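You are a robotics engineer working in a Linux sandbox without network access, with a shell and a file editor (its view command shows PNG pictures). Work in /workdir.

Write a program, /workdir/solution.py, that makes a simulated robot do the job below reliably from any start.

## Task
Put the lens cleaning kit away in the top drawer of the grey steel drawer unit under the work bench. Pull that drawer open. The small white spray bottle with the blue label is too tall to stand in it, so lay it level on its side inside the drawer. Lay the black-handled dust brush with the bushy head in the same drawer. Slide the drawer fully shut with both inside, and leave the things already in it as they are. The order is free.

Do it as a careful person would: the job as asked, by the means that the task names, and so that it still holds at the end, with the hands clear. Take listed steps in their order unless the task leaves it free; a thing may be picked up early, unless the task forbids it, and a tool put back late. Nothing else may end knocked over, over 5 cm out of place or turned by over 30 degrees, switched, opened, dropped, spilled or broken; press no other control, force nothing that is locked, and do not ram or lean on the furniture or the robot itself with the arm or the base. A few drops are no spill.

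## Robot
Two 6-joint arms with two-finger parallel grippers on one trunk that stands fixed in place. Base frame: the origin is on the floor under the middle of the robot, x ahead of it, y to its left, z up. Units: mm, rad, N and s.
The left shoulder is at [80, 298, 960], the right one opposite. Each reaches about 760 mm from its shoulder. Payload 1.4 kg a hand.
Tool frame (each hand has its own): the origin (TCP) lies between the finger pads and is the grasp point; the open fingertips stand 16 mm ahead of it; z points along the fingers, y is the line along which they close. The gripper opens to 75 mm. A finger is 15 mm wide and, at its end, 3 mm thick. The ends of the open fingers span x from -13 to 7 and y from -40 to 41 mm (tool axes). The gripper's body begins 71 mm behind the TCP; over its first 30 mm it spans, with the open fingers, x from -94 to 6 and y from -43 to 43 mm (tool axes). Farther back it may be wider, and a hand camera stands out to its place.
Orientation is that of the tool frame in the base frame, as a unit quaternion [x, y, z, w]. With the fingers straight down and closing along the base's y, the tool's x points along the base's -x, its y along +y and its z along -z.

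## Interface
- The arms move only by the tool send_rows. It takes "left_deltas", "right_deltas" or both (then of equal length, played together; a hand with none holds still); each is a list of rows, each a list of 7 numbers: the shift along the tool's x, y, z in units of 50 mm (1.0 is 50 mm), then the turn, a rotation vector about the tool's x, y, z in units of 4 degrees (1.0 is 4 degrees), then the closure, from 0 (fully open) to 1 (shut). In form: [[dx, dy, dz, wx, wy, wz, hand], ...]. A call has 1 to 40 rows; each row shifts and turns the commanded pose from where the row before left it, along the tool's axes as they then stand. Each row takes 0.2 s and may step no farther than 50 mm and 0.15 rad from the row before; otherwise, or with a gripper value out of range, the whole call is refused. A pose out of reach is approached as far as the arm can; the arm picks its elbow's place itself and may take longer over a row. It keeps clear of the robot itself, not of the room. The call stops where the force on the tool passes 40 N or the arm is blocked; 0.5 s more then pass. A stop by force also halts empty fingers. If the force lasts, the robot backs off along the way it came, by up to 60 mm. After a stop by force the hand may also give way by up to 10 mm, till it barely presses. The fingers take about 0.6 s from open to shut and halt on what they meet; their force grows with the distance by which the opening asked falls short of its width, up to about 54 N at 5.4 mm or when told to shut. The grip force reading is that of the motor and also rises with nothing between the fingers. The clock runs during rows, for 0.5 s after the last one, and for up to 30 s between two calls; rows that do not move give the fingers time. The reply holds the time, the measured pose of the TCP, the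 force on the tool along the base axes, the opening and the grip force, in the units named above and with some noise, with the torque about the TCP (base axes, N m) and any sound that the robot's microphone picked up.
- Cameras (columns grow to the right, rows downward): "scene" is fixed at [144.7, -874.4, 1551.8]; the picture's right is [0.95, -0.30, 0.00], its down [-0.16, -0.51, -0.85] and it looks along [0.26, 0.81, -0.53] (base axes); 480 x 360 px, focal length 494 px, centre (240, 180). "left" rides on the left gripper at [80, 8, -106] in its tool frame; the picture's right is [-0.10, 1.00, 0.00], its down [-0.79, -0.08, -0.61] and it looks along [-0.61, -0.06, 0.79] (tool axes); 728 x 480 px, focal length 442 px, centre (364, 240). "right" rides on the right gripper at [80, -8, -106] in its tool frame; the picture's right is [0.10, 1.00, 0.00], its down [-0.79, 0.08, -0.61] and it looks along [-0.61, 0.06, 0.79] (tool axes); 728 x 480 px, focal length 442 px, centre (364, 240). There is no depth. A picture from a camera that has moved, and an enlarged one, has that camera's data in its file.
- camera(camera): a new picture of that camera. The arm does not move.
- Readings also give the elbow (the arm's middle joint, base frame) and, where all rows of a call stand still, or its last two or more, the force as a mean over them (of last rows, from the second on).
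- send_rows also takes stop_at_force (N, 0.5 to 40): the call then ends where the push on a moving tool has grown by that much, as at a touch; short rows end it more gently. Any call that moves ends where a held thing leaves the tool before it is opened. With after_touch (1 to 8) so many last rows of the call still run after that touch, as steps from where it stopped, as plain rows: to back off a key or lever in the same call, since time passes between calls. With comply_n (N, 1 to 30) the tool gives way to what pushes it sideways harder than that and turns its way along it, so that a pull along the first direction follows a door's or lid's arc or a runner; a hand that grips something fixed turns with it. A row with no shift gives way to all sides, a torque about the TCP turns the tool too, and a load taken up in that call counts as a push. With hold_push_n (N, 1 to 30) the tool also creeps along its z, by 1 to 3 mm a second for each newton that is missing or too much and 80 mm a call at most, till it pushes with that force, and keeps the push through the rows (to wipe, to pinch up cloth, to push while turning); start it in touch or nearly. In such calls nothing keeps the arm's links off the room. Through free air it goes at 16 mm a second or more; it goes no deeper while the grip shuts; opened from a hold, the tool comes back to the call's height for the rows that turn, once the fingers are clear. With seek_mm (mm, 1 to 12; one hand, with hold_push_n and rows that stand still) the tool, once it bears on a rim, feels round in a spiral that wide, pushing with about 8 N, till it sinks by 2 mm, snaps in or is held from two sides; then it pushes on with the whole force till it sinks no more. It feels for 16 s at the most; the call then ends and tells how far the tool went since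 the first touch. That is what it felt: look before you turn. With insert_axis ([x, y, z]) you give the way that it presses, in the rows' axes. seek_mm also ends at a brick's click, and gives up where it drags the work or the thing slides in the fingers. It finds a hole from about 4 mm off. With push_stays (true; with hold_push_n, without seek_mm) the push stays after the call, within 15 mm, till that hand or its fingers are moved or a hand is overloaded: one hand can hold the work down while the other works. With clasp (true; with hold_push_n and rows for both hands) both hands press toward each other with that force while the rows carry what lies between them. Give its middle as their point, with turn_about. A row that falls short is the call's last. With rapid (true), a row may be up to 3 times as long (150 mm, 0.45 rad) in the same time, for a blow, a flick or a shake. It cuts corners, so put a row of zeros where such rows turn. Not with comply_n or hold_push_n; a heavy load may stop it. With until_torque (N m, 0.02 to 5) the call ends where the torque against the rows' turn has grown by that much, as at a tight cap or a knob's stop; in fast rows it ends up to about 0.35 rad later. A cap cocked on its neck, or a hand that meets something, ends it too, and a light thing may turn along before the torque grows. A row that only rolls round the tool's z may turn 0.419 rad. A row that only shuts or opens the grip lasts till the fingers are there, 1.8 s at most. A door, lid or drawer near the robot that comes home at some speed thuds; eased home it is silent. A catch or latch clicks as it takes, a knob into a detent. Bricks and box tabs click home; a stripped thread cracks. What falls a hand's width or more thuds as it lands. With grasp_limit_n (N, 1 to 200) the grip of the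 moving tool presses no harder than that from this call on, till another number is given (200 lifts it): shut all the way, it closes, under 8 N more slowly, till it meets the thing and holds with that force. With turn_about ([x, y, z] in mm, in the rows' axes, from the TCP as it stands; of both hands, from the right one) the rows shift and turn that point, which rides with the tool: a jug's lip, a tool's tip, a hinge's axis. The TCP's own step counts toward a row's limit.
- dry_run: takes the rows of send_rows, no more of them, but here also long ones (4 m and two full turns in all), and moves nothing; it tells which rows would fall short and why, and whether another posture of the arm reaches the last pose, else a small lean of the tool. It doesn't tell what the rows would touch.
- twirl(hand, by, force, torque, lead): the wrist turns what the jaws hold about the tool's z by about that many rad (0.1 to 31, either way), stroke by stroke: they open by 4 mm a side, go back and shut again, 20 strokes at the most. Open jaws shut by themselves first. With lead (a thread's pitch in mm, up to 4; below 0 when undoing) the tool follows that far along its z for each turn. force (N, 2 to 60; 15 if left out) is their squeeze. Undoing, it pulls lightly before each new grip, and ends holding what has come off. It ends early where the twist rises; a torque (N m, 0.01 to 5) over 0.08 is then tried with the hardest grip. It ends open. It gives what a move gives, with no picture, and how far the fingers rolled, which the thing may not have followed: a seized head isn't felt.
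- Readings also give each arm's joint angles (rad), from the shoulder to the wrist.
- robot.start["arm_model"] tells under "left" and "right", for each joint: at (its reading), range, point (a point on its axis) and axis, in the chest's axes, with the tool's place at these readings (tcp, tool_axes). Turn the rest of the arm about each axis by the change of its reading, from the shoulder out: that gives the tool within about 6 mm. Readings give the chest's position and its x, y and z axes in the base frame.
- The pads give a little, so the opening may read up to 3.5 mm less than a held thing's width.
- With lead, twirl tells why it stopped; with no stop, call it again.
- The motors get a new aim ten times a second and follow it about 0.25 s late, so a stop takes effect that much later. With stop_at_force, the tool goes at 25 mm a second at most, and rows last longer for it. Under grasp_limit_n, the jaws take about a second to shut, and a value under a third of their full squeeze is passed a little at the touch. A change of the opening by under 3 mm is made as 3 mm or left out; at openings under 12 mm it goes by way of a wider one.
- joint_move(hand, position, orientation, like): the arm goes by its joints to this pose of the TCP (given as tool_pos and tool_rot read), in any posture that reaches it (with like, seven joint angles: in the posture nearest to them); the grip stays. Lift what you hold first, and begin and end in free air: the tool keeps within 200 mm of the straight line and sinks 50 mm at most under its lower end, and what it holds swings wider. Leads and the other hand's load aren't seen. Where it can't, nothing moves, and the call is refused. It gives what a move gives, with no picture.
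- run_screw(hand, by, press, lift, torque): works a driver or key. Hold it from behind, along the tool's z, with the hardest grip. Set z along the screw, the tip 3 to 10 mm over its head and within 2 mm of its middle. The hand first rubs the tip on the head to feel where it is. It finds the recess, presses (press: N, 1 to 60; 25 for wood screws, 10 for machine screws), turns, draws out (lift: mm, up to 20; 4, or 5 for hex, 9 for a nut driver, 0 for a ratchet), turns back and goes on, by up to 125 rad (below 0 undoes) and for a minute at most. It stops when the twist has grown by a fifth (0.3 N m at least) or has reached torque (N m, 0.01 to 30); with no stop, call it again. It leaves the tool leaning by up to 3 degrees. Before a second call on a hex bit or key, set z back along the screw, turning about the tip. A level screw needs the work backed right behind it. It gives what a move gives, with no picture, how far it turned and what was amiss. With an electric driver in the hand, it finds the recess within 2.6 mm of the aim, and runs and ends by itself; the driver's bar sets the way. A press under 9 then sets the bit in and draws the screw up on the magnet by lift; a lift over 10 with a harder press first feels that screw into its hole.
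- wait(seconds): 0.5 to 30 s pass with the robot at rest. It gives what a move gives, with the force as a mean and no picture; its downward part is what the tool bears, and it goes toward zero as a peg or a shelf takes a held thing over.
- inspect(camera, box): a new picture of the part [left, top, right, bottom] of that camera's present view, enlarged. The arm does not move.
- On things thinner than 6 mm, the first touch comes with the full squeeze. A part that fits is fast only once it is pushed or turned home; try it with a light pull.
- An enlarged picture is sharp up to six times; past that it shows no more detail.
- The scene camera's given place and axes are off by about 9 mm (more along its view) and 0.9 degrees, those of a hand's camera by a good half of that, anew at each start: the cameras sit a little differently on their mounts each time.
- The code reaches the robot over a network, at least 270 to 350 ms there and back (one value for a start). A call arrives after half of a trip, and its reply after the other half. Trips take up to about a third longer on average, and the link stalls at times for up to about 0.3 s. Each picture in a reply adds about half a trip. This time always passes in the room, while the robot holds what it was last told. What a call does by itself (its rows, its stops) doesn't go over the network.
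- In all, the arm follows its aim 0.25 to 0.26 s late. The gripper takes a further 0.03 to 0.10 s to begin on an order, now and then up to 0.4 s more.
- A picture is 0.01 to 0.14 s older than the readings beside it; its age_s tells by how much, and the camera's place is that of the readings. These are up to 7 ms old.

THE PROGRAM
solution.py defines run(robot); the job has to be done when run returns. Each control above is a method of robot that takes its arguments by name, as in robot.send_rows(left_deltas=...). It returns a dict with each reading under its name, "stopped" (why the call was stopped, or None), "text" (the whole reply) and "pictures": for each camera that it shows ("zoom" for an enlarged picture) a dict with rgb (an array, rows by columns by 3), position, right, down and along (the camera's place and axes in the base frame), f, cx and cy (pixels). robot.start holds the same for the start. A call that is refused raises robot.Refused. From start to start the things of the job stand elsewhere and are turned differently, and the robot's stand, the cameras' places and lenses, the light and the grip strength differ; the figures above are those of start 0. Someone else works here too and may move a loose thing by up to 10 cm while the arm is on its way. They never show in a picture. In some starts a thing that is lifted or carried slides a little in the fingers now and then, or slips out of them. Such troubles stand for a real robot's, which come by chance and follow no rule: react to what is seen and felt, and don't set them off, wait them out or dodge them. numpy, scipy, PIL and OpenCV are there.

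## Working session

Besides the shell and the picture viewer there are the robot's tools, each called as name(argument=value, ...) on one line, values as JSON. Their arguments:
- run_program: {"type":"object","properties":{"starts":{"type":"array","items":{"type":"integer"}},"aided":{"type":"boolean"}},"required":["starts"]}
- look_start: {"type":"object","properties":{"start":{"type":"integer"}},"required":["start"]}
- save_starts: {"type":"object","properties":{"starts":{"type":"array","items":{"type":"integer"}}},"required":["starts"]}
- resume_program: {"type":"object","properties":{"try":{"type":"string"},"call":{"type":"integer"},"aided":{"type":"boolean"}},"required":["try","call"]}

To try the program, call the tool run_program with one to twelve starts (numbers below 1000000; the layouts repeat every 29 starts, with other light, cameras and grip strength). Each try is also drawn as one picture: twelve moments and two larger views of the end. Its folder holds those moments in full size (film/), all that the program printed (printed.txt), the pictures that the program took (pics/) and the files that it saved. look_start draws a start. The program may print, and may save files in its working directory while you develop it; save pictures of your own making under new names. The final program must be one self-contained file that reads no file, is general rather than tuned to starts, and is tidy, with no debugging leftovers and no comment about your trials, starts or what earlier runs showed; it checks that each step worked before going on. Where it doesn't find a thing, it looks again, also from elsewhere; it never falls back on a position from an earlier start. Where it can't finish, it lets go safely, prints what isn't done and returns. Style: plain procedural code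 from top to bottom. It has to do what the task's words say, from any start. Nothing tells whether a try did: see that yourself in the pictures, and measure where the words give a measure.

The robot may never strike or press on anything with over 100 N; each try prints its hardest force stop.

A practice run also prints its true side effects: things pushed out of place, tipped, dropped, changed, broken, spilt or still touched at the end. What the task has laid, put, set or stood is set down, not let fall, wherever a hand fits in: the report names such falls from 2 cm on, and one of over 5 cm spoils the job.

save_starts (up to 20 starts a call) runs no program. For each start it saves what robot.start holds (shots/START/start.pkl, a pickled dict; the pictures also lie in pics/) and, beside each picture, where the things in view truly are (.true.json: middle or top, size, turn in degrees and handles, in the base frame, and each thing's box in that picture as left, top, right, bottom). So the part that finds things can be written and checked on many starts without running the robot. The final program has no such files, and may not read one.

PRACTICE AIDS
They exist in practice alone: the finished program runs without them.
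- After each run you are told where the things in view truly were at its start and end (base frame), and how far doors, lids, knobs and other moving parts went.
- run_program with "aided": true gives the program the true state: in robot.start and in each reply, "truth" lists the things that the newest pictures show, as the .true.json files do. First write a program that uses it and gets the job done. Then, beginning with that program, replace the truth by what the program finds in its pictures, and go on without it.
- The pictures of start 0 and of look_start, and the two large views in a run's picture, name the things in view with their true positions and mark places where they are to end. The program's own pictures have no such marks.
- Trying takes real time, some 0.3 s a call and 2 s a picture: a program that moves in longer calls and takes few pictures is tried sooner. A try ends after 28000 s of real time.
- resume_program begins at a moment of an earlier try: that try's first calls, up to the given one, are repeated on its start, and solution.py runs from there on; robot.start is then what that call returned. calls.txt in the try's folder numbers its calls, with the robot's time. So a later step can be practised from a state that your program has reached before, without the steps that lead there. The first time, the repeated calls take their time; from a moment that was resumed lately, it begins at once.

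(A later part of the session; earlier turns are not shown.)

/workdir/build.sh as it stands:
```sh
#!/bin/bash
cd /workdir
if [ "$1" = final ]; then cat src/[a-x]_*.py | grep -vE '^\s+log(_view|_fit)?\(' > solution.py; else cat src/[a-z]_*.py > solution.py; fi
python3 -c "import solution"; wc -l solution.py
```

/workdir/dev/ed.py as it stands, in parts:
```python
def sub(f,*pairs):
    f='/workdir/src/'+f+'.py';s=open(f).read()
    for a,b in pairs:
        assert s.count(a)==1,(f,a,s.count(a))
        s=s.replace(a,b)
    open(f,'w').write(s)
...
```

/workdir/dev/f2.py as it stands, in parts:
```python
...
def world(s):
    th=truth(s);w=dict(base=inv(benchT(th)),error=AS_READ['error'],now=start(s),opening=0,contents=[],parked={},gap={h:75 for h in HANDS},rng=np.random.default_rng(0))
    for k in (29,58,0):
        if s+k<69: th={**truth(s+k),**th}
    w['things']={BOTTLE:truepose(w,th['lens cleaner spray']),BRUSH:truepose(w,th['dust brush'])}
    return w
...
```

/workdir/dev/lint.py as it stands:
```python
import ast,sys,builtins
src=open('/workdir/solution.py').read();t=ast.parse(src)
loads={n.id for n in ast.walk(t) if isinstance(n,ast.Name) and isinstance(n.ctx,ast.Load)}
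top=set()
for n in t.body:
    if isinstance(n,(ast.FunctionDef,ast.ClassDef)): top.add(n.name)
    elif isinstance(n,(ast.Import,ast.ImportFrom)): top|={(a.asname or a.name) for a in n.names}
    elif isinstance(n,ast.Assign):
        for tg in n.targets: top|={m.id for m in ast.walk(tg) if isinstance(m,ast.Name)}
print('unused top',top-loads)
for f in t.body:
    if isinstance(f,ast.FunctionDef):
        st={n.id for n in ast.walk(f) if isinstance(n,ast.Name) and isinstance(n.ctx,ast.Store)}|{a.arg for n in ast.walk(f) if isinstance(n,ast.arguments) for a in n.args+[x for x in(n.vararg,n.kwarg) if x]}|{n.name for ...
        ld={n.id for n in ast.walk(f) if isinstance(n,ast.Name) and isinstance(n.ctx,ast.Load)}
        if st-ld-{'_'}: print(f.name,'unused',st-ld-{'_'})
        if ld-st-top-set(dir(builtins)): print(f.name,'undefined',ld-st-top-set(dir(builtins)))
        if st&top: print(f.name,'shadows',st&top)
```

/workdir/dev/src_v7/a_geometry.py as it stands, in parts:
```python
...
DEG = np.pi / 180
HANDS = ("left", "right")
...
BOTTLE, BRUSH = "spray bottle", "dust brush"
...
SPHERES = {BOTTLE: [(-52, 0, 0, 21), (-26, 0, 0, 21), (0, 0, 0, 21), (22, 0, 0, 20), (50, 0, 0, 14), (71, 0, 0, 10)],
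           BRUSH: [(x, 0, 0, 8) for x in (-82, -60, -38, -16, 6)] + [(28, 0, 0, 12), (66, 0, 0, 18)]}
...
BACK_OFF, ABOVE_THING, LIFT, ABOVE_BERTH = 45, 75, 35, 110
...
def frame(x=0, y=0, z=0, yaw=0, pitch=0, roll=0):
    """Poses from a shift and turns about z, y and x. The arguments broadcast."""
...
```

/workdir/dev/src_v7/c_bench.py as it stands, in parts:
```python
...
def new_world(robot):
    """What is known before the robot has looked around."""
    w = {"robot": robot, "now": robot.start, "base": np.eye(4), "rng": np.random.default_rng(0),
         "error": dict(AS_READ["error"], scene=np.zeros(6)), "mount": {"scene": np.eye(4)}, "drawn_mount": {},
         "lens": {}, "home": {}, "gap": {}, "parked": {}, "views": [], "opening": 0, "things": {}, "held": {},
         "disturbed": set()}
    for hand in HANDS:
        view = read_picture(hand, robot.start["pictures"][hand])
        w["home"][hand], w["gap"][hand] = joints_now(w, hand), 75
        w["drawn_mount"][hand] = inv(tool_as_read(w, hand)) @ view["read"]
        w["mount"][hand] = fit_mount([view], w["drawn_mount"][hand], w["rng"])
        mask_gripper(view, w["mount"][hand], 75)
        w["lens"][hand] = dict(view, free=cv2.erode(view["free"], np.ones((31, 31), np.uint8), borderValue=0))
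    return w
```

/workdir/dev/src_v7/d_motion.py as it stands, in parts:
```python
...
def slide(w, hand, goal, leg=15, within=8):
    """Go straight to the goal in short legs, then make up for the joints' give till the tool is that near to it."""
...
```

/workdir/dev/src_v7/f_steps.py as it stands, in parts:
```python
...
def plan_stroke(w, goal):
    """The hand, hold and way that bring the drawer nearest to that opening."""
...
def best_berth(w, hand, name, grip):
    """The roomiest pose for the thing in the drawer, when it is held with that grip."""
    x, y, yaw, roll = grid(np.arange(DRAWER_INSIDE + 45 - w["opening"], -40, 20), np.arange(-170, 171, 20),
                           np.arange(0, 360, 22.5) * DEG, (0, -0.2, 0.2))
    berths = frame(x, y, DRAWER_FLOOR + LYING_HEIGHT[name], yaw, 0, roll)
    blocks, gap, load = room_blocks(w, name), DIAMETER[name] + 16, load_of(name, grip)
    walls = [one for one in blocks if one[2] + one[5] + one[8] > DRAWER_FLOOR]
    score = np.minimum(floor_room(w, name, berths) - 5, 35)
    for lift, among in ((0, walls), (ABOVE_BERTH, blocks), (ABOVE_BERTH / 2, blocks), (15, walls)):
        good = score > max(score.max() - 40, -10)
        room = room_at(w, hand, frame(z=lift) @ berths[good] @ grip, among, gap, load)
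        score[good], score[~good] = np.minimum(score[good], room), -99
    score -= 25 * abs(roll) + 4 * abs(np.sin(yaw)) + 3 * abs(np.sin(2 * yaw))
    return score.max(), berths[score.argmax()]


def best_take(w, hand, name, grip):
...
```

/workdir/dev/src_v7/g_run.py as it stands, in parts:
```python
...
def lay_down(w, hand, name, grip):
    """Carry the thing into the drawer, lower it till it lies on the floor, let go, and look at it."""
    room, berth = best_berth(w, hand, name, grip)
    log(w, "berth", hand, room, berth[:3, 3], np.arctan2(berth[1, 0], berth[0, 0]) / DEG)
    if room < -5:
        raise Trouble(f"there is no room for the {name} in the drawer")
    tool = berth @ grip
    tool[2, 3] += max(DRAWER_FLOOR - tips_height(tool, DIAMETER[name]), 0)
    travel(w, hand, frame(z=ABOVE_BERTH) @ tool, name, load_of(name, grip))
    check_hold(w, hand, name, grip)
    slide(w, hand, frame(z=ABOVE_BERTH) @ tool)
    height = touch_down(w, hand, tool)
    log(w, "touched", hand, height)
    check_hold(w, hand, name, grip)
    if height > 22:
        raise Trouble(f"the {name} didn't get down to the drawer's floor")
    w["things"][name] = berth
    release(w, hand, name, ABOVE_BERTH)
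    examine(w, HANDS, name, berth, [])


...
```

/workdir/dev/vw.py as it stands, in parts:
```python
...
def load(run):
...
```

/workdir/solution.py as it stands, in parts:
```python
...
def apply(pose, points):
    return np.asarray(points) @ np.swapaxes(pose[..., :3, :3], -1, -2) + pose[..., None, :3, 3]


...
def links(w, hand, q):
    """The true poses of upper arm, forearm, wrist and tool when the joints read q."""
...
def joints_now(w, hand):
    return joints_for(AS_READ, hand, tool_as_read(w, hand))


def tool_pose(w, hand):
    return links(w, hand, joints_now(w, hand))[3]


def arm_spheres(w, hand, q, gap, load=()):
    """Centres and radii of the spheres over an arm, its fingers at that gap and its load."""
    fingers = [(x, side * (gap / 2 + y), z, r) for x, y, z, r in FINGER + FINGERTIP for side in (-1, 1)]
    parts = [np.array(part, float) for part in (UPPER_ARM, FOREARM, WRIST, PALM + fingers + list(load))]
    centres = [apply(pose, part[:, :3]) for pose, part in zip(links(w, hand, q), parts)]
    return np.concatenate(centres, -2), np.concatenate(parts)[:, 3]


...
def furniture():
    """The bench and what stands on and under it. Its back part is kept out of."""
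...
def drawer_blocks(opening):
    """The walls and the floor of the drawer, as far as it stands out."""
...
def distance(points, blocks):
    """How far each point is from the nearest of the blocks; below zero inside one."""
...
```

```bash
cd /workdir && cp dev/final_v7.py solution.py; cat runs/038_start2056/printed.txt; grep -vE "view|creep|fit" runs/038_start2056/log.txt | cut -c1-220; cat > dev/dr4.py <<'E'
from f2 import *
np.set_printoptions(precision=1,suppress=True,linewidth=200)
w=pickle.load(open('/workdir/runs/038_start2056/world.pkl','rb'));w['opening']=318.7
w0=world(26)
print(w['base'][:3,3],w0['base'][:3,3])
w['now']=dict(w['now'],right_tool_pos=[358.3, -63.6, 591.7],right_tool_rot=[0.018, 1.0, 0.017, 0.01])
q=joints_now(w,'right');print(np.round(q,3).tolist())
c,r=arm_spheres(w,'right',q,13)
cb=apply(inv(w0['base']),c)
for i in range(22): print(i,cb[i],c[i],r[i],'room',distance(c[i:i+1],furniture()+drawer_blocks(318.7))-r[i])
print(apply(inv(w0['base']),[tool_pose(w,'right')[:3,3]]))
W=links(w,'right',q)[2]
print(apply(inv(W),[[-25,y,740] for y in range(-100,40,10)]))
E
cd dev && python3 dr4.py
```

```text
0s found left F [0.8 0.3 0.6] w 75.0
13s calibrated left 1 [0, 0, 2, 1] F [-0.3 -0.1  1.5] w 75.0
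23s calibrated left 2 [0, 0, 3, 1, 1] F [ 1.2 -0.6 -2.1] w 75.0
28s calibrated left 3 [0, 0, 4, 1, 2, 2] F [-0.6 -1.1  3.2] w 75.0
44s calibrated left 4 [0, 0, 11, 6, 3, 5, 11] F [-1.4  1.1 -1.8] w 75.0
56s calibrated right 1 [0, 1, 11, 6, 3, 5, 11, 1] F [3.7 6.5 0. ] w 75.0
72s calibrated right 2 [0, 2, 11, 6, 3, 5, 11, 3, 4] F [ 0.1  0.4 -3.5] w 75.0
82s calibrated right 2 [0, 2, 11, 6, 3, 5, 11, 3, 4] F [1.9 0.4 0.5] w 75.0
88s calibrated right 3 [0, 1, 11, 6, 3, 5, 11, 2, 5, 3] F [-5.2 -6.2 -1.8] w 75.0
102s calibrated right 4 [0, 2, 10, 6, 3, 5, 11, 4, 4, 3, 4] F [-0.8  1.   4.5] w 75.0
115s found right F [ 1.   0.3 -2.8] w 75.0
115s stroke right 10 [ -2.   0. 595.] [-133.8    0.   595. ] F [ 1.   0.3 -2.8] w 75.0
146s gripped right [2.3 0.2 4.2] F [-2.1 -1.4  4. ] w 9.8
150s moved right [10.2  2.   0.1] F [ 5.2  1.9 -1.7] w 10.0
153s eased right 127.8 F [0.1 0.8 0.8] w 10.0
168s front right 131 102.4 expected 127.8 F [1.  1.6 1.2] w 74.8
168s stroke right 10 [-130.4    0.   595. ] [-149.6    0.   595. ] F [1.  1.6 1.2] w 74.8
182s gripped right [2.5 1.8 1.2] F [-0.6  0.3  0.8] w 9.2
183s moved right [ 9.6  2.  -0.1] F [ 5.7  2.2 -0.1] w 9.2
186s eased right 143.0 F [-1.2 -2.4  1.5] w 9.2
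196s front right 128 110.9 expected 143.0 F [4.7 3.6 0.5] w 75.0
196s stroke right 10 [-142.    0.  595.] [-160.    0.  595.] F [4.7 3.6 0.5] w 75.0
212s gripped right [-1.4  0.6 -0. ] F [-3.8 -3.9  3.5] w 8.8
213s moved right [11.1  2.   0.2] F [3.4 4.9 0.1] w 8.8
215s eased right 153.0 F [-0.7 -1.2 -0.3] w 8.8
228s front right 147 102.0 expected 153.0 F [-1.1 -9.9 -3.1] w 74.8
228s stroke right 22 [-107.   40.  629.] [-277.   40.  629.] F [-1.1 -9.9 -3.1] w 74.8
243s gripped right [-7.5  0.1  0.2] F [0.7 2.9 1.5] w 20.2
247s moved right [18.5  1.  -0.7] F [5.6 2.5 2.7] w 19.6
250s eased right 315.1 F [ 0.8  1.3 -3.4] w 19.8
267s front right 314 121.4 expected 315.1 F [-4.1 -1.1  0.6] w 74.8
282s floor left 2 92.7 135.87598 F [0.1 0.5 2.1] w 75.0
299s examined left spray bottle [ 5.2 -4.1  0. ] F [-6.5 -2.  -3. ] w 75.0
306s examined right dust brush [ 1.9 -1.1 -0. ] F [-1.2 -1.  -0.1] w 74.8
306s survey right 0.2 ['spray bottle', 'dust brush'] F [-1.2 -1.  -0.1] w 74.8
321s examined left spray bottle [-0.2  0.7  0.1] F [-3.6  0.3 -0.9] w 75.0
321s plan left spray bottle 26.7 along 14.0 tilt -32.0 lean 0.0 off 0.0 F [-3.6  0.3 -0.9] w 75.0
328s closed in left None F [ 0.9 -0.4  1.6] w 75.0
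335s examined left spray bottle [-0.4  0.2  0. ] F [ 6.6 -3.1 -1.7] w 75.0
335s plan left spray bottle 26.5 along 14.0 tilt -32.0 lean 0.0 off 0.0 F [ 6.6 -3.1 -1.7] w 75.0
343s closed in left None F [-8.2  3.6  1. ] w 75.0
356s gripped left [ 0.4  0.1 -3.3] F [ 1.1 -0.5  0.4] w 39.2
361s berth left 29.2 [-114.5   70.   563. ] -112.5 F [-7.7  1.8 -2.5] w 39.2
395s touched left 0.8 F [ 0.7 -1.8  2.3] w 39.2
411s examined left spray bottle [ 3.1 -0.8 -0.1] F [ 2.2 -2.3 -4. ] w 75.0
435s examined right dust brush [-1.6  2.2 -0.1] F [-7.9  0.2  1.9] w 74.8
435s plan right dust brush 23.8 along -0.0 tilt 0.0 lean -14.0 off -0.0 F [-7.9  0.2  1.9] w 74.8
446s closed in right [-1.1 -1.1  0.3] F [4.4 1.1 0.1] w 74.8
463s touched right 2.5 F [0.6 0.6 6. ] w 53.8
467s gripped right [3.5 2.1 3.2] F [-4.  -2.6  4.2] w 13.8
471s berth right 13.8 [-174.5   70.   553. ] 90.0 F [11.9  5.8 -1.8] w 13.8
504s touched right 6.1 F [-3.5 -4.8  8.5] w 13.8
523s examined right dust brush [ 3.7 -4.5  0.1] F [ 3.2  3.6 -3.7] w 74.8
523s stroke left 22 [-270.5    0.   629. ] [-113.8    0.   629. ] F [ 1.2 -4.1 -3. ] w 75.0
559s gripped left [-3.6 -1.6 -0.9] F [-3.2  3.1  2.3] w 19.8
563s moved left [-3.3  1.7 -0.3] F [-8.1  5.7  2.2] w 19.8
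565s eased left 162.5 F [ 1.9 -1.8 -1. ] w 19.8
576s front left 160 74.9 expected 162.5 F [ 2.1 -2.  -0.5] w 74.8
581s front left 188 61.4 expected 162.5 F [ 2.1 -2.5  1.5] w 74.8
591s front right 168 91.4 expected 162.5 F [1.1 0.8 1.6] w 74.8
591s stroke right 10 [-166.2    0.   595. ] [ -2.   0. 595.] F [1.1 0.8 1.6] w 74.8
615s gripped right [ 2.3 -0.4  1.3] F [-2.1 -1.3  2. ] w 9.4
619s moved right [-32.2  -0.8   0.1] F [-5.  -1.6  5.5] w 9.2
640s eased right 2.0 F [ 0.9  2.4 -2.1] w 9.2
658s label right 0 66.35367 F [-2.6 -3.   2.5] w 75.0
[-515.6  -15.     0. ] [-515.9  -12.     0. ]
[0.595, 1.244, 1.567, 0.295, 0.016, 0.631]
0 [ 185.4 -217.6 1000.8] [-323.4 -223.4 1000.8] 36.0 room [329.7]
1 [ 236.6 -182.4 1022.9] [-273.4 -186.4 1022.9] 36.0 room [340.5]
2 [ 287.8 -147.1 1045. ] [-223.4 -149.5 1045. ] 46.0 room [317.9]
3 [ 348.5 -105.3 1007.4] [-164.1 -105.7 1007.4] 44.0 room [257.4]
4 [361.1 -96.6 964. ] [-151.8  -96.7  964. ] 44.0 room [213.4]
5 [373.7 -88.  920.6] [-139.5  -87.6  920.6] 44.0 room [169.8]
6 [386.2 -79.3 877.2] [-127.2  -78.5  877.2] 44.0 room [127.1]
7 [399.1 -70.4 832.8] [-114.7  -69.2  832.8] 44.0 room [85.1]
8 [401.8 -68.6 759.8] [-112.   -67.3  759.8] 33.0 room [56.3]
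9 [443.  -40.2 760.2] [-71.8 -37.6 760.2] 36.0 room [15.]
10 [371.5 -95.5 675.3] [-141.4  -95.2  675.3] 21.0 room [98.]
11 [373.4 -39.6 675.3] [-141.4  -39.2  675.3] 21.0 room [98.]
12 [403.5 -96.6 675.5] [-109.4  -95.2  675.5] 21.0 room [66.9]
13 [405.4 -40.6 675.6] [-109.4  -39.2  675.6] 21.0 room [66.9]
14 [435.5 -97.6 675.8] [-77.4 -95.2 675.8] 21.0 room [36.7]
15 [437.3 -41.7 675.8] [-77.4 -39.2 675.8] 21.0 room [36.7]
16 [402.2 -68.6 703.5] [-111.6  -67.3  703.5] 32.0 room [54.6]
17 [402.  -68.6 731.5] [-111.8  -67.3  731.5] 32.0 room [54.8]
18 [443.3 -69.9 698.9] [-70.6 -67.3 698.9] 16.0 room [29.6]
19 [343.2 -66.6 715.1] [-170.7  -67.3  715.1] 10.0 room [112.2]
20 [306.2 -65.4 714.8] [-207.7  -67.3  714.8] 10.0 room [86.5]
21 [266.2 -64.1 714.5] [-247.7  -67.3  714.5] 22.0 room [57.4]
[[359.1 -67.1 593.2]]
[[ 94.2 -78.   50.5]
 [ 94.2 -70.   56.4]
 [ 94.2 -61.9  62.3]
 [ 94.3 -53.9  68.3]
 [ 94.3 -45.8  74.2]
 [ 94.4 -37.8  80.2]
 [ 94.4 -29.8  86.1]
 [ 94.4 -21.7  92. ]
 [ 94.5 -13.7  98. ]
 [ 94.5  -5.6 103.9]
 [ 94.5   2.4 109.9]
 [ 94.6  10.5 115.8]
 [ 94.6  18.5 121.7]
 [ 94.7  26.6 127.7]]
```

```bash
cd /workdir/dev && export OMP_NUM_THREADS=1 && cat > dr5.py <<'E'
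from f2 import *
out=[]
for d in sorted(glob.glob('/workdir/runs/*/calls.pkl')):
    d=os.path.dirname(d)
    try: w=pickle.load(open(d+'/world.pkl','rb'));C=pickle.load(open(d+'/calls.pkl','rb'))
    except Exception as e: continue
    best=(999,)
    for k,(a,r) in enumerate(C):
        for h in HANDS:
            if h+'_deltas' not in a: continue
            w['now']=r;W=links(w,h,joints_now(w,h))[2]
            c=apply(W,[[74,0,74],[74,0,50]]);dd=distance(c,furniture()[:1])
            if dd[0]<best[0]: best=(dd[0],dd[1],os.path.basename(d),k,h,r['time_s'],r[h+'_wrist_force'],r['stopped'],c[0])
    out.append(best)
print(len(out))
for b in sorted(out,key=lambda b:b[0])[:14]: print(b)
E
python3 dr5.py
```

```text
Traceback (most recent call last):
  File "/workdir/dev/dr5.py", line 11, in <module>
    w['now']=r;W=links(w,h,joints_now(w,h))[2]
                 ~~~~~^^^^^^^^^^^^^^^^^^^^^
  File "<string>", line 124, in links
KeyError: 'error'
```

```bash
cd /workdir/dev && export OMP_NUM_THREADS=1 && sed -i "s/^    best=(999,)/    if 'error' not in w or len(w['error']['left'])!=15: continue\n    best=(999,)/" dr5.py && python3 dr5.py
```

```text
91
(np.float32(33.89771), np.float32(49.138973), '017_start25', 134, 'right', 403.5, [-8.5, -7.2, 7.5], None, array([-56.4,  49.6, 752.7]))
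(np.float32(35.50055), np.float32(57.182617), '012_start5', 174, 'right', 463.2, [-1.8, -2.4, 1.9], None, array([-60.5, -59.6, 715. ]))
(np.float32(35.530277), np.float32(48.602), '026_start1185', 145, 'right', 455.3, [-4.5, -5.0, 7.3], None, array([-56.3,  98.2, 756.8]))
(np.float32(40.671383), np.float32(52.60196), '017_start88', 126, 'right', 372.9, [-6.1, -5.8, 8.4], None, array([-61.5,  76.5, 758. ]))
(np.float32(40.79515), np.float32(56.545498), '015_start5', 173, 'right', 523.7, [0.7, 0.7, -0.6], None, array([-62.7, -42. , 755.5]))
(np.float32(41.593723), np.float32(53.91447), '019_start117', 129, 'right', 393.0, [-4.9, -3.5, 7.3], None, array([-62.8,  73.9, 757.4]))
(np.float32(44.144417), np.float32(59.44022), '016_start17', 124, 'right', 392.9, [-3.4, -1.8, 5.3], None, array([-67.8,  51.1, 750.7]))
(np.float32(45.596466), np.float32(58.46466), '014_start8', 139, 'right', 438.8, [-9.1, -11.2, 10.0], None, array([ -70.6, -114.8,  725.5]))
(np.float32(46.35141), np.float32(67.196106), '014_start5', 80, 'right', 291.5, [-1.5, -0.4, 1.7], None, array([-71.4, -19.9, 713.7]))
(np.float32(46.769897), np.float32(68.14627), '017_start92', 82, 'right', 285.0, [-0.1, -0.5, 0.6], None, array([-71.8, -47.1, 704. ]))
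(np.float32(46.792206), np.float32(69.3486), '026_start1174', 67, 'right', 255.7, [-1.1, -0.3, -0.1], None, array([ -71.8, -152.1,  720.3]))
(np.float32(46.885986), np.float32(69.5712), '015_start14', 142, 'right', 558.8, [3.7, 0.7, -4.7], None, array([ -71.9, -138.8,  737.6]))
(np.float32(47.71756), np.float32(54.06145), '020_start15', 184, 'right', 482.3, [-3.0, -0.7, 4.0], None, array([-72.3,  95.4, 746. ]))
(np.float32(47.84192), np.float32(68.05191), '017_start91', 88, 'left', 327.9, [2.7, -0.8, -2.6], None, array([-72.8,  64.9, 729.8]))
```

```bash
cd /workdir/dev && export OMP_NUM_THREADS=1 && (time python3 f2.py 'range(29)' > f2_v7.txt) 2>&1 | grep real; sed -i 's/^WRIST = .*/WRIST = [(74, 0, 0, 33), (74, 0, 38, 35), (74, 0, 74, 33)]/' ../src/a_geometry.py && python3 f2.py 'range(29)' > f2_v8.txt; paste -d'\n' f2_v7.txt f2_v8.txt | sed -E 's/ gx-?[0-9]//g; s/ mis -?0//g; s/ lean -?0//g; s/berth //g'
```

```text
real	0m46.252s
0 l10>320  | l 27 31 +0 gz -32 [-161.   70.] -90 | l 28 16 +2 gz -24 [-81.  10.] 90 | l10>0  3s
0 l10>320  | l 27 31 +0 gz -32 [-161.   70.] -90 | l 28 16 +2 gz -24 [-81.  10.] 90 | l10>0  3s
1 r10>169 l22>320  | r 27 27 +0 gz -32 [-181.  -10.] -67 | r 22 14 +0 gz -0 lean 21 [-101.   10.] -67 | l22>151 l10>0  3s
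1 r10>169 l22>320  | r 27 21 +0 gz -32 [-181.  -10.] -67 | r 22 14 +0 gz -0 lean 21 [-101.   10.] -67 | l22>151 l10>0  3s
2 r10>320  | l 28 27 +0 gz -20 [-121.  110.] -135 | l 13 11 +-4 gz 45 lean -21 mis 20 [-181.  -30.] -135 | r10>0  3s
2 r10>320  | l 28 27 +0 gz -20 [-121.  110.] -135 | l 13 11 +-4 gz 45 lean -21 mis 20 [-181.  -30.] -135 | r10>0  3s
3 l10>320  | l 28 31 +0 gz -20 [-161.   10.] -90 | r 28 15 +2 gz -24 [-81.  10.] -90 | l10>0  3s
3 l10>320  | l 28 27 +0 gz -20 [-141.  -10.] 112 | r 27 8 +1 gz -12 lean -7 [-201.  -10.] -90 | l10>0  3s
4 l10>169 r22>320  | l 27 29 +0 gz -32 [-141.   90.] -112 | r 28 21 +-4 gz 36 [-101.  -30.] 45 | r22>151 l10>0  3s
4 l10>169 r22>320  | l 27 29 +0 gz -32 [-141.   90.] -112 | r 28 21 +-4 gz 36 [-101.  -30.] 45 | r22>151 l10>0  3s
5 l10>188 l22>320  | l 28 31 +0 gz -20 [-161.   70.] -90 | r -11 11 +-0 gz 0 lean 42 [-161.  -50.] -22 | l22>151 l10>0  3s
5 l10>188 l22>320  | l 28 31 +0 gz -20 [-161.   70.] -90 | r -11 6 +-0 gz 0 lean 42 [-201.  -10.] -67 | l22>151 l10>0  3s
6 l10>207 l22>320  | l 27 31 +0 gz -32 [-161.   10.] 90 | r 27 13 +-4 gz 36 lean 7 [-81.  50.] 90 | l22>151 l10>0  3s
6 l10>207 l22>320  | l 27 31 +0 gz -32 [-161.   90.] -90 | r 27 21 +-4 gz 36 lean 7 [-101.  -30.] 45 | l22>151 l10>0  3s
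7 r10>320  | l 27 15 +0 gz -32 [-101.   10.] 180 | l 27 8 +4 gz -36 lean 7 [-181.   70.] 45 | r10>0  3s
7 r10>320  | l 27 15 +0 gz -32 [-101.   10.] 180 | l 27 8 +4 gz -36 lean 7 [-181.   70.] 45 | r10>0  3s
8 r10>320  | l 27 24 +0 gz -32 [-101.   90.] -112 | l -4 15 +-4 gz 45 lean 35 mis 9 [-201.   10.] -90 | r10>0  3s
8 r10>320  | l 27 24 +0 gz -32 [-101.   90.] -112 | l -4 15 +-4 gz 45 lean 35 mis 9 [-201.   10.] -90 | r10>0  3s
9 r10>320  | r 28 31 +0 gz -20 [-161.  -10.] 90 | l 28 17 +2 gz -24 [-101.   30.] 90 | r10>0  3s
9 r10>320  | r 28 31 +0 gz -20 [-161.   10.] -90 | l 28 15 +2 gz -24 [-81.  10.] 90 | r10>0  3s
10 r10>320  | r 28 31 +0 gz -32 [-161.  -10.] 90 | l 25 18 +-1 gz 12 lean -14 [-101.   50.] -90 | r10>0  3s
10 r10>320  | r 28 31 +0 gz -32 [-161.   30.] -90 | l 25 15 +-1 gz 12 lean -14 [-81.  10.] -90 | r10>0  3s
11 l10>207 l22>320  | l 27 31 +0 gz -32 [-161.   30.] 90 | l 23 12 +4 gz -45 lean -21 [-81. -30.] -135 | l22>151 l10>0  3s
11 l10>207 l22>320  | l 27 31 +0 gz -32 [-161.   90.] -90 | l 23 21 +4 gz -45 lean -21 [-101.  -30.] -135 | l22>151 l10>0  3s
12 l10>320  | l 28 31 +0 gz -20 [-161.  -10.] 90 | r 29 15 +-2 gz 24 [-81.  30.] 90 | l10>0  3s
12 l10>320  | l 28 31 +0 gz -20 [-161.  -10.] 90 | r 29 15 +-2 gz 24 [-81.  30.] 90 | l10>0  3s
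13 l10>320  | l 28 31 +0 gz -20 [-161.  -10.] 90 | r 29 17 +-2 gz 24 [-101.   50.] 90 | l10>0  3s
13 l10>320  | l 28 31 +0 gz -20 [-161.  -10.] 90 | r 29 17 +-2 gz 24 [-101.   50.] 90 | l10>0  3s
14 r10>282 l22>301  | r 28 31 +0 gz -32 [-142.2   10. ] -90 | l 15 11 +-0 gz 0 lean 21 mis 10 [-142.2  130. ] 0 | r10>0  3s
14 r10>282 l22>301  | r 28 29 +0 gz -32 [-122.2   10. ] 112 | l 25 11 +-1 gz 12 lean 14 [-182.2  -10. ] -90 | r10>0  3s
15 l10>320  | r 22 14 +14 gz -25 [-101.  -50.] 158 | r 24 14 +0 gz -0 lean -14 [-161.   30.] 158 | l10>0  3s
15 l10>320  | r 22 14 +14 gz -25 [-101.  -50.] 158 | r 24 14 +0 gz -0 lean -14 [-161.   30.] 158 | l10>0  3s
16 l10>320  | l 26 31 +0 gz -32 [-161.   30.] -90 | l 28 15 +-0 gz 0 [-81.  10.] -90 | l10>0  3s
16 l10>320  | l 26 31 +0 gz -32 [-161.   50.] -90 | l 28 17 +-0 gz 0 [-101.   10.] -90 | l10>0  3s
17 r10>169 l22>320  | l 28 31 +0 gz -20 [-161.   50.] -90 | r 23 15 +1 gz -12 lean 21 [-81.  70.] -90 | r22>151 r10>0  3s
17 r10>169 l22>320  | l 28 31 +0 gz -20 [-161.   50.] -90 | r 17 10 +0 gz -0 lean 21 mis -10 [-81. -10.] -67 | r22>151 r10>0  3s
18 l10>320  | r 26 15 +0 gz -32 [-101.  -70.] 180 | r 28 20 +4 gz -36 [-161.   50.] -112 | l10>0  3s
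18 l10>320  | r 26 15 +0 gz -32 [-101.  -70.] 180 | r 28 20 +4 gz -36 [-161.   50.] -112 | l10>0  3s
19 r10>320  | r 28 29 +0 gz -20 [-141.   10.] 112 | l 7 8 +4 gz -45 lean 28 mis 10 [-81.  50.] 135 | r10>0  3s
19 r10>320  | r 28 29 +0 gz -20 [-141.   10.] 112 | l 7 8 +4 gz -45 lean 28 mis 10 [-81.  50.] 135 | r10>0  3s
20 r10>320  | l 28 31 +0 gz -40 [-161.  -10.] 90 | l 22 18 +-1 gz 12 lean 21 [-101.   50.] -90 | r10>0  3s
20 r10>320  | l 28 31 +0 gz -40 [-161.  -10.] 90 | l 22 18 +-1 gz 12 lean 21 [-101.   50.] -90 | r10>0  3s
21 r10>320  | r 28 31 +0 gz -20 [-161.  -10.] 90 | l 22 17 +2 gz -24 lean 21 [-101.   30.] 90 | r10>0  3s
21 r10>320  | r 28 30 +0 gz -20 [-161.   70.] -90 | l 22 17 +2 gz -24 lean 21 [-101.   10.] 90 | r10>0  3s
22 l10>207 l22>320  | l 27 31 +0 gz -25 [-161.   90.] -90 | l 29 23 +-0 gz 0 [-101.   10.] -90 | l22>151 l10>0  3s
22 l10>207 l22>320  | l 27 31 +0 gz -25 [-161.   90.] -90 | l 29 23 +-0 gz 0 [-101.   10.] -90 | l22>151 l10>0  3s
23 l10>320  | r 28 18 +0 gz -25 [-121.  -30.] -135 | l 25 16 +4 gz -45 lean -14 [-161.   50.] -112 | l10>0  3s
23 l10>320  | r 28 18 +0 gz -25 [-121.  -30.] -135 | l 25 16 +4 gz -45 lean -14 [-161.   50.] -112 | l10>0  3s
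24 r10>320  | r 28 31 +0 gz -32 [-161.  -10.] 90 | l 22 23 +0 gz -0 lean -21 [-101.   90.] 90 | r10>0  3s
24 r10>320  | r 28 31 +0 gz -32 [-161.   30.] -90 | l 22 15 +0 gz -0 lean -21 [-81.  70.] 90 | r10>0  3s
25 l10>169 l22>320  | r 28 29 +0 gz -20 [-181.  -10.] -67 | r 27 26 +2 gz -24 lean -7 [-101.   70.] -90 | l22>151 l10>0  3s
25 l10>169 l22>320  | r 28 27 +0 gz -20 [-121.  -10.] 135 | r 27 13 +2 gz -24 lean -7 [-161.  110.] -45 | l22>151 l10>0  3s
26 r10>151 l22>320  | l 26 29 +0 gz -32 [-141.   70.] -112 | r 22 17 +0 gz -0 lean 21 [-161.  -50.] 180 | l22>151 r10>0  3s
26 r10>151 l22>320  | l 26 29 +0 gz -32 [-141.   70.] -112 | r 26 18 +2 gz -24 lean 14 [-121.  -30.] -135 | l22>151 r10>0  3s
27 l10>320  | r 28 24 +0 gz -25 [-121.  -10.] -135 | r 29 29 +-0 gz 0 [-181.   50.] 68 | l10>0  3s
27 l10>320  | r 28 24 +0 gz -25 [-121.  -10.] -135 | r 29 29 +-0 gz 0 [-181.   50.] 68 | l10>0  3s
28 l10>320  | r 22 14 +14 gz -25 [-101.  -50.] -158 | r 28 17 +-4 gz 36 [-161.   30.] 68 | l10>0  3s
28 l10>320  | r 22 14 +14 gz -25 [-101.  -50.] -158 | r 28 17 +-4 gz 36 [-161.   30.] 68 | l10>0  3s
```

```bash
cd /workdir/dev && export OMP_NUM_THREADS=1 && cat f5.py; cat dr2.py dr3.py; python3 - <<'E'
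from f2 import *
for s in range(29):
    w=world(s);b=w['base'];print(s,b[:2,3],round(np.degrees(np.arctan2(b[1,0],b[0,0])),1),w['things'][BOTTLE][:2,3],w['things'][BRUSH][:2,3])
E
```

```text
from f2 import *
def one(s):
    w=world(s);a=strokes(w,320);w=world(s);w['things']={};return f'{s} {a} || '+strokes(w,320)
from multiprocessing import Pool
for x in Pool(2).map(one,range(29)): print(x)
from f2 import *
def job(s):
    w=world(s);w['opening']=o=315 if s!=14 else 295
    c=floor_points(w);tk=(np.min([norm(c[...,:2]-(u-o,-150),axis=-1) for u in(115,215,315)],0)<35).astype(np.uint8)
    w['floor']=CELL*cv2.distanceTransform(np.pad(1-tk[1:-1,1:-1],1),cv2.DIST_L2,5)
    out=f'{s}'
    for hand in HANDS:
      for h,sg in ((0,-1),(np.pi,1),(0,1),(np.pi,-1)):
        r=''
        for t in (20,25,32,40,48):
            g=aimed(0,0,0,h,sg*t*DEG)
            if g[0,2]>0: continue
            a,tool=best_take(w,hand,BOTTLE,g)
            if a>5:
                F=furniture()[9:11];cs,rs=arm_spheres(w,hand,joints_for(w,hand,tool@frame(z=-np.linspace(0,75,6))),75)
                r+=f' {t}:{a:.0f}/{best_berth(w,hand,BOTTLE,g)[0]:.0f}/d{(distance(cs,F)-rs).min():.0f}'
        if r: out+=f' | {hand[0]} gx{g[0,0]:+.0f}'+r
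    return out
if __name__=='__main__':
    from multiprocessing import Pool
    for x in Pool(2).map(job,[0,4,6,7,8,11,16,20,21,25]): print(x)
from f2 import *
def job(s):
    w=world(s);w['things']={n:frame(-150,0,560) for n in SPHERES};w['opening']=315 if s!=14 else 278;out=f'{s}:'
    for _ in range(3):
        if w['opening']<5: break
        hand,hold,way=plan_stroke(w,0);w['opening']+=way[0][0,3]-way[-1][0,3];out+=f"{hand[0]}{w['opening']:.0f}>"
    return out+'%.2f/%.2f'%tuple(joints_for(w,hand,frame(np.array([0,8]))@way[-1])[:,2])+' y%.0f yaw%.0f;'%(way[-1][1,3],np.degrees(np.arcsin(way[-1][1,2])))
if __name__=='__main__':
    from multiprocessing import Pool
    print(*Pool(2).map(job,range(29)))
0 [-530.2  180. ] -44.8 [159.5 106.6] [  75.3 -103. ]
1 [-541.4  -83. ] 5.7 [142.4   3.1] [ 114.  -165.5]
2 [-442.6  318.4] -41.9 [51.  38.8] [136.4 -74.2]
3 [-461.1 -348.3] 46.5 [ 41.8 105.1] [ 81.1 -43.8]
4 [-541.5   24.4] -2.2 [177.8 177.4] [  95.9 -137.7]
5 [-555.   23.] -4.9 [ 0.  59.2] [ 163.6 -141.3]
6 [-574.4  -71.4] 0.5 [126.2  80.2] [ 106.2 -233. ]
7 [-417.7  296.8] -42.9 [177.6  97.1] [125.4 -81. ]
8 [-454.1  244.1] -43.7 [163.2   5.9] [  49.5 -245. ]
9 [-380.6  343.9] -45.6 [ 21.5 -41.9] [140.7  -4.9]
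10 [-338.5  358.7] -48.1 [ 92.1 172.8] [ 86.3 -15.2]
11 [-581.6  -49.4] -2.4 [148.2 143.8] [113.2 -45.8]
12 [-403.5 -339.1] 40.8 [ 31.6 218.9] [ 112.1 -201.8]
13 [-380.4 -365. ] 51.9 [  3.  110.8] [149.4 -10.4]
14 [-400.3  284.1] -41.6 [104.8 107.6] [ 88.8 -40. ]
15 [-484.3 -291.8] 44.0 [122.2 158.5] [ 31.6 -58.5]
16 [-435.5  372.9] -88.1 [152.4 113.1] [ 63.7 -82. ]
17 [-533.9  -19.4] 3.8 [41.2 88.9] [ 117.7 -263.8]
18 [-460.1 -382.3] 51.3 [ 87.7 120.7] [124.1 -35.4]
19 [-498.3  282.7] -43.1 [48.9 20. ] [  28.6 -180.2]
20 [-371.3  416.7] -51.9 [161.9  54.5] [ 53.7 -39.2]
21 [-419.1  385.1] -48.6 [ 52.9 186.5] [ 71.7 -42.1]
22 [-153.4  631.9] -131.6 [51.  93.7] [ 69.1 -53.2]
23 [-168.5 -549.1] 86.2 [ 31.2 108.2] [ 110.  -155.6]
24 [-339.9  365.7] -48.8 [110.3 156.3] [147.5 -30.4]
25 [-536.3   -8.9] -1.1 [ 60.  107.9] [ 56.1 -99.1]
26 [-515.9  -12. ] 1.9 [210. 155.] [ 79.9 -56.4]
27 [-293.8 -408.5] 85.1 [ 74.3 200.4] [142.4 -60.3]
28 [-392.  -407.4] 50.2 [154.9 116.9] [  85.7 -193.9]
```

```bash
cd /workdir/dev && export OMP_NUM_THREADS=1 && cat > f6.py <<'E'
from f2 import *
def strokes2(w,goal,within):
    out=''
    for _ in range(9):
        try: hand,hold,way=plan_stroke(w,goal)
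        except Trouble: out+='X';break
        d=way[0][0,3]-way[-1][0,3]
        w['opening']+=d-(8 if d>0 else 0);out+=f"{hand[0]}{hold[1]}>{w['opening']:.0f} "
        if abs(w['opening']-goal)<within: break
    return out
def job(k):
    rng=np.random.default_rng(k);s=k%29;w=world(s)
    b=w['base'];yaw=np.arctan2(b[1,0],b[0,0])+rng.uniform(-5,5)*DEG
    w['base']=frame(*(b[:2,3]+rng.uniform(-35,35,2)),0,yaw)
    a=strokes2(w,320,50);o=w['opening'];w['things']={n:frame(-150,0,560) for n in SPHERES}
    c=strokes2(w,0,4)
    return ('X' in a+c or len((a+c).split())>5), f"{k} L{s} {w['base'][:2,3]} {yaw/DEG:.0f}: {a}| {c}"
if __name__=='__main__':
    from multiprocessing import Pool
    R=Pool(2).map(job,eval(sys.argv[1]))
    for bad,x in R:
        if bad or len(R)<30: print(x)
E
time python3 f6.py 'range(232)'
```

```text
84 L26 [-487.9    5.5] 4: r10>105 r10>116 r10>127 r10>138 r22>312 | r22>156 r10>0 
126 L10 [-307.5  328.3] -53: r10>237 r22>245 r22>256 X| r10>0 
real	1m41.325s
user	3m18.998s
sys	0m0.166s
```

```bash
cd /workdir/dev && export OMP_NUM_THREADS=1 && cat ed.py mv.py && python3 - <<'E'
import re
def sub(f,a,b):
    p='/workdir/src/'+f;s=open(p).read();assert s.count(a)==1,(a,s.count(a));open(p,'w').write(s.replace(a,b))
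sub('f_steps.py','''    """The roomiest pose for the thing in the drawer, when it is held with that grip."""''','''    """The roomiest pose for the thing in the drawer, when it is held with that grip. Poses that failed count less."""''')
sub('f_steps.py','''3 * abs(np.sin(2 * yaw))
''','''3 * abs(np.sin(2 * yaw))
    for tried in w["tried"][name]:
        score -= 10 * (norm((berths - tried)[:, :2, 3], axis=1) < 45) * (berths[:, :3, 0] @ tried[:3, 0] > 0.8)
''')
sub('f_steps.py','''    slide(w, hand, frame(z=ABOVE_BERTH) @ tool)
''','''    w["tried"][name].append(berth)
    slide(w, hand, frame(z=ABOVE_BERTH) @ tool)
''')
sub('c_bench.py','''"disturbed": set()}''','''"disturbed": set(), "tried": {name: [] for name in SPHERES}}''')
s=open('f2.py').read().replace("contents=[],","tried={BOTTLE:[],BRUSH:[]},");open('f2.py','w').write(s)
E
time python3 mv.py
```

```text
def sub(f,*pairs):
    f='/workdir/src/'+f+'.py';s=open(f).read()
    for a,b in pairs:
        assert s.count(a)==1,(f,a,s.count(a))
        s=s.replace(a,b)
    open(f,'w').write(s)
def cut(f,a,b,new):
    f='/workdir/src/'+f+'.py';s=open(f).read();i=s.index(a);j=s.index(b,i) if b else len(s);open(f,'w').write(s[:i]+new+s[j:])
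from f2 import *
def job(s):
    w=world(s);w['opening']=o=315 if s!=14 else 280;rng=np.random.default_rng(s)
    c=floor_points(w);tk=(np.min([norm(c[...,:2]-(u-o,-150),axis=-1) for u in(115,215,315)],0)<35).astype(np.uint8)
    w['floor']=CELL*cv2.distanceTransform(np.pad(1-tk[1:-1,1:-1],1),cv2.DIST_L2,5)
    out=[]
    for name in (BOTTLE,BRUSH):
        p0=w['things'][name];r=''
        for a in np.arange(0,360,45)*DEG:
            p=frame(85*np.cos(a),85*np.sin(a))@p0
            if name==BRUSH: p=p@frame(yaw=rng.uniform(-.5,.5))
            if points_along(name,p)[:,0].min()<-10: r+='-';continue
            w['things'][name]=p;room,hand,grip=plan_transfer(w,name);r+='X' if hand is None else 'o' if room>0 else 'w'
        out.append(r);w['things'][name]=p0
        if name==BOTTLE: room,hand,grip=plan_transfer(w,name);w['things'][name]=best_berth(w,hand,name,grip)[1]
    return s,out
if __name__=='__main__':
    from multiprocessing import Pool
    R=Pool(2).map(job,range(29));print(*[f'{s}:{a}/{b}' for s,(a,b) in R])
    for i in (0,1): t=''.join(o[i] for s,o in R);print({c:t.count(c) for c in 'owX-'})Traceback (most recent call last):
  File "<stdin>", line 10, in <module>
  File "<stdin>", line 3, in sub
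AssertionError: ('    slide(w, hand, frame(z=ABOVE_BERTH) @ tool)\n', 0)
multiprocessing.pool.RemoteTraceback: 
"""
Traceback (most recent call last):
  File "/workdir/dev/mv.py", line 13, in job
    w['things'][name]=p;room,hand,grip=plan_transfer(w,name);r+='X' if hand is None else 'o' if room>0 else 'w'
                                       ~~~~~~~~~~~~~^^^^^^^^
  File "<string>", line 222, in plan_transfer
  File "<string>", line 173, in best_berth
KeyError: 'tried'
"""

The above exception was the direct cause of the following exception:

Traceback (most recent call last):
  File "/workdir/dev/mv.py", line 19, in <module>
    R=Pool(2).map(job,range(29));print(*[f'{s}:{a}/{b}' for s,(a,b) in R])
KeyError: 'tried'

real	0m7.672s
user	0m11.147s
sys	0m0.118s
```

```bash
cd /workdir/dev && export OMP_NUM_THREADS=1 && grep -n "def lay_down\|def new_world" ../src/*.py && python3 - <<'E'
from ed import *
sub('g_run',('''    slide(w, hand, frame(z=ABOVE_BERTH) @ tool)
''','''    w["tried"][name].append(berth)
    slide(w, hand, frame(z=ABOVE_BERTH) @ tool)
'''))
sub('c_bench',('''"disturbed": set()}''','''"disturbed": set(), "tried": {name: [] for name in SPHERES}}'''))
s=open('f2.py').read().replace("contents=[],","tried={BOTTLE:[],BRUSH:[]},");open('f2.py','w').write(s)
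E
time python3 mv.py
```

```text
../src/c_bench.py:184:def new_world(robot):
../src/g_run.py:117:def lay_down(w, hand, name, grip):
../src/z_dev.py:47:def new_world(robot):
0:oooooooo/ooo---oo 1:wwooooow/wwoooooo 2:oooo-ooo/wwoo-www 3:owo---oo/ooo-o-oo 4:woooooow/woo---oo 5:ooo---oo/wwwoooww 6:woooooow/wwo---oo 7:oooooooo/ooooooww 8:oooooooo/woo---ww 9:ooo---oo/woooooow 10:oooooooo/ooo---oo 11:woooooow/wwoo-oow 12:woo---oo/oooooooo 13:ooo---oo/oooooooo 14:oooooooo/oooooooo 15:wXXwoooo/ooo---oo 16:oooooooo/ooo----o 17:ooo---oo/wooooooo 18:wXXooooo/oooooooo 19:ooo---oo/wo----ww 20:oooooooo/oo-----w 21:oooo-ooo/ooo--oww 22:oooo-ooo/ooo--ooo 23:ooo---oo/oooooooo 24:oooooooo/ooooooow 25:oooo-ooo/ooo---oo 26:XXooooow/ooo---oo 27:oooo-ooo/oooooooo 28:wXXwoooo/ooo---oo
{'o': 178, 'w': 17, 'X': 8, '-': 29}
{'o': 151, 'w': 33, 'X': 0, '-': 48}
real	3m40.427s
user	6m38.247s
sys	0m1.410s
```

```bash
cd /workdir && ./build.sh final && python3 dev/lint.py; awk 'length>120{print FILENAME": "FNR}' solution.py; diff solution.py dev/final_v7.py
```

```text
1617 solution.py
unused top {'run'}
33c33
< WRIST = [(74, 0, 0, 33), (74, 0, 38, 35), (74, 0, 74, 33)]
---
> WRIST = [(74, 0, 0, 33), (74, 0, 50, 36)]
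599c599
<          "disturbed": set(), "tried": {name: [] for name in SPHERES}}
---
>          "disturbed": set()}
1331c1331
<     """The roomiest pose for the thing in the drawer, when it is held with that grip. Poses that failed count less."""
---
>     """The roomiest pose for the thing in the drawer, when it is held with that grip."""
1343,1344d1342
<     for tried in w["tried"][name]:
<         score -= 10 * (norm((berths - tried)[:, :2, 3], axis=1) < 45) * (berths[:, :3, 0] @ tried[:3, 0] > 0.8)
1515d1512
<     w["tried"][name].append(berth)
```

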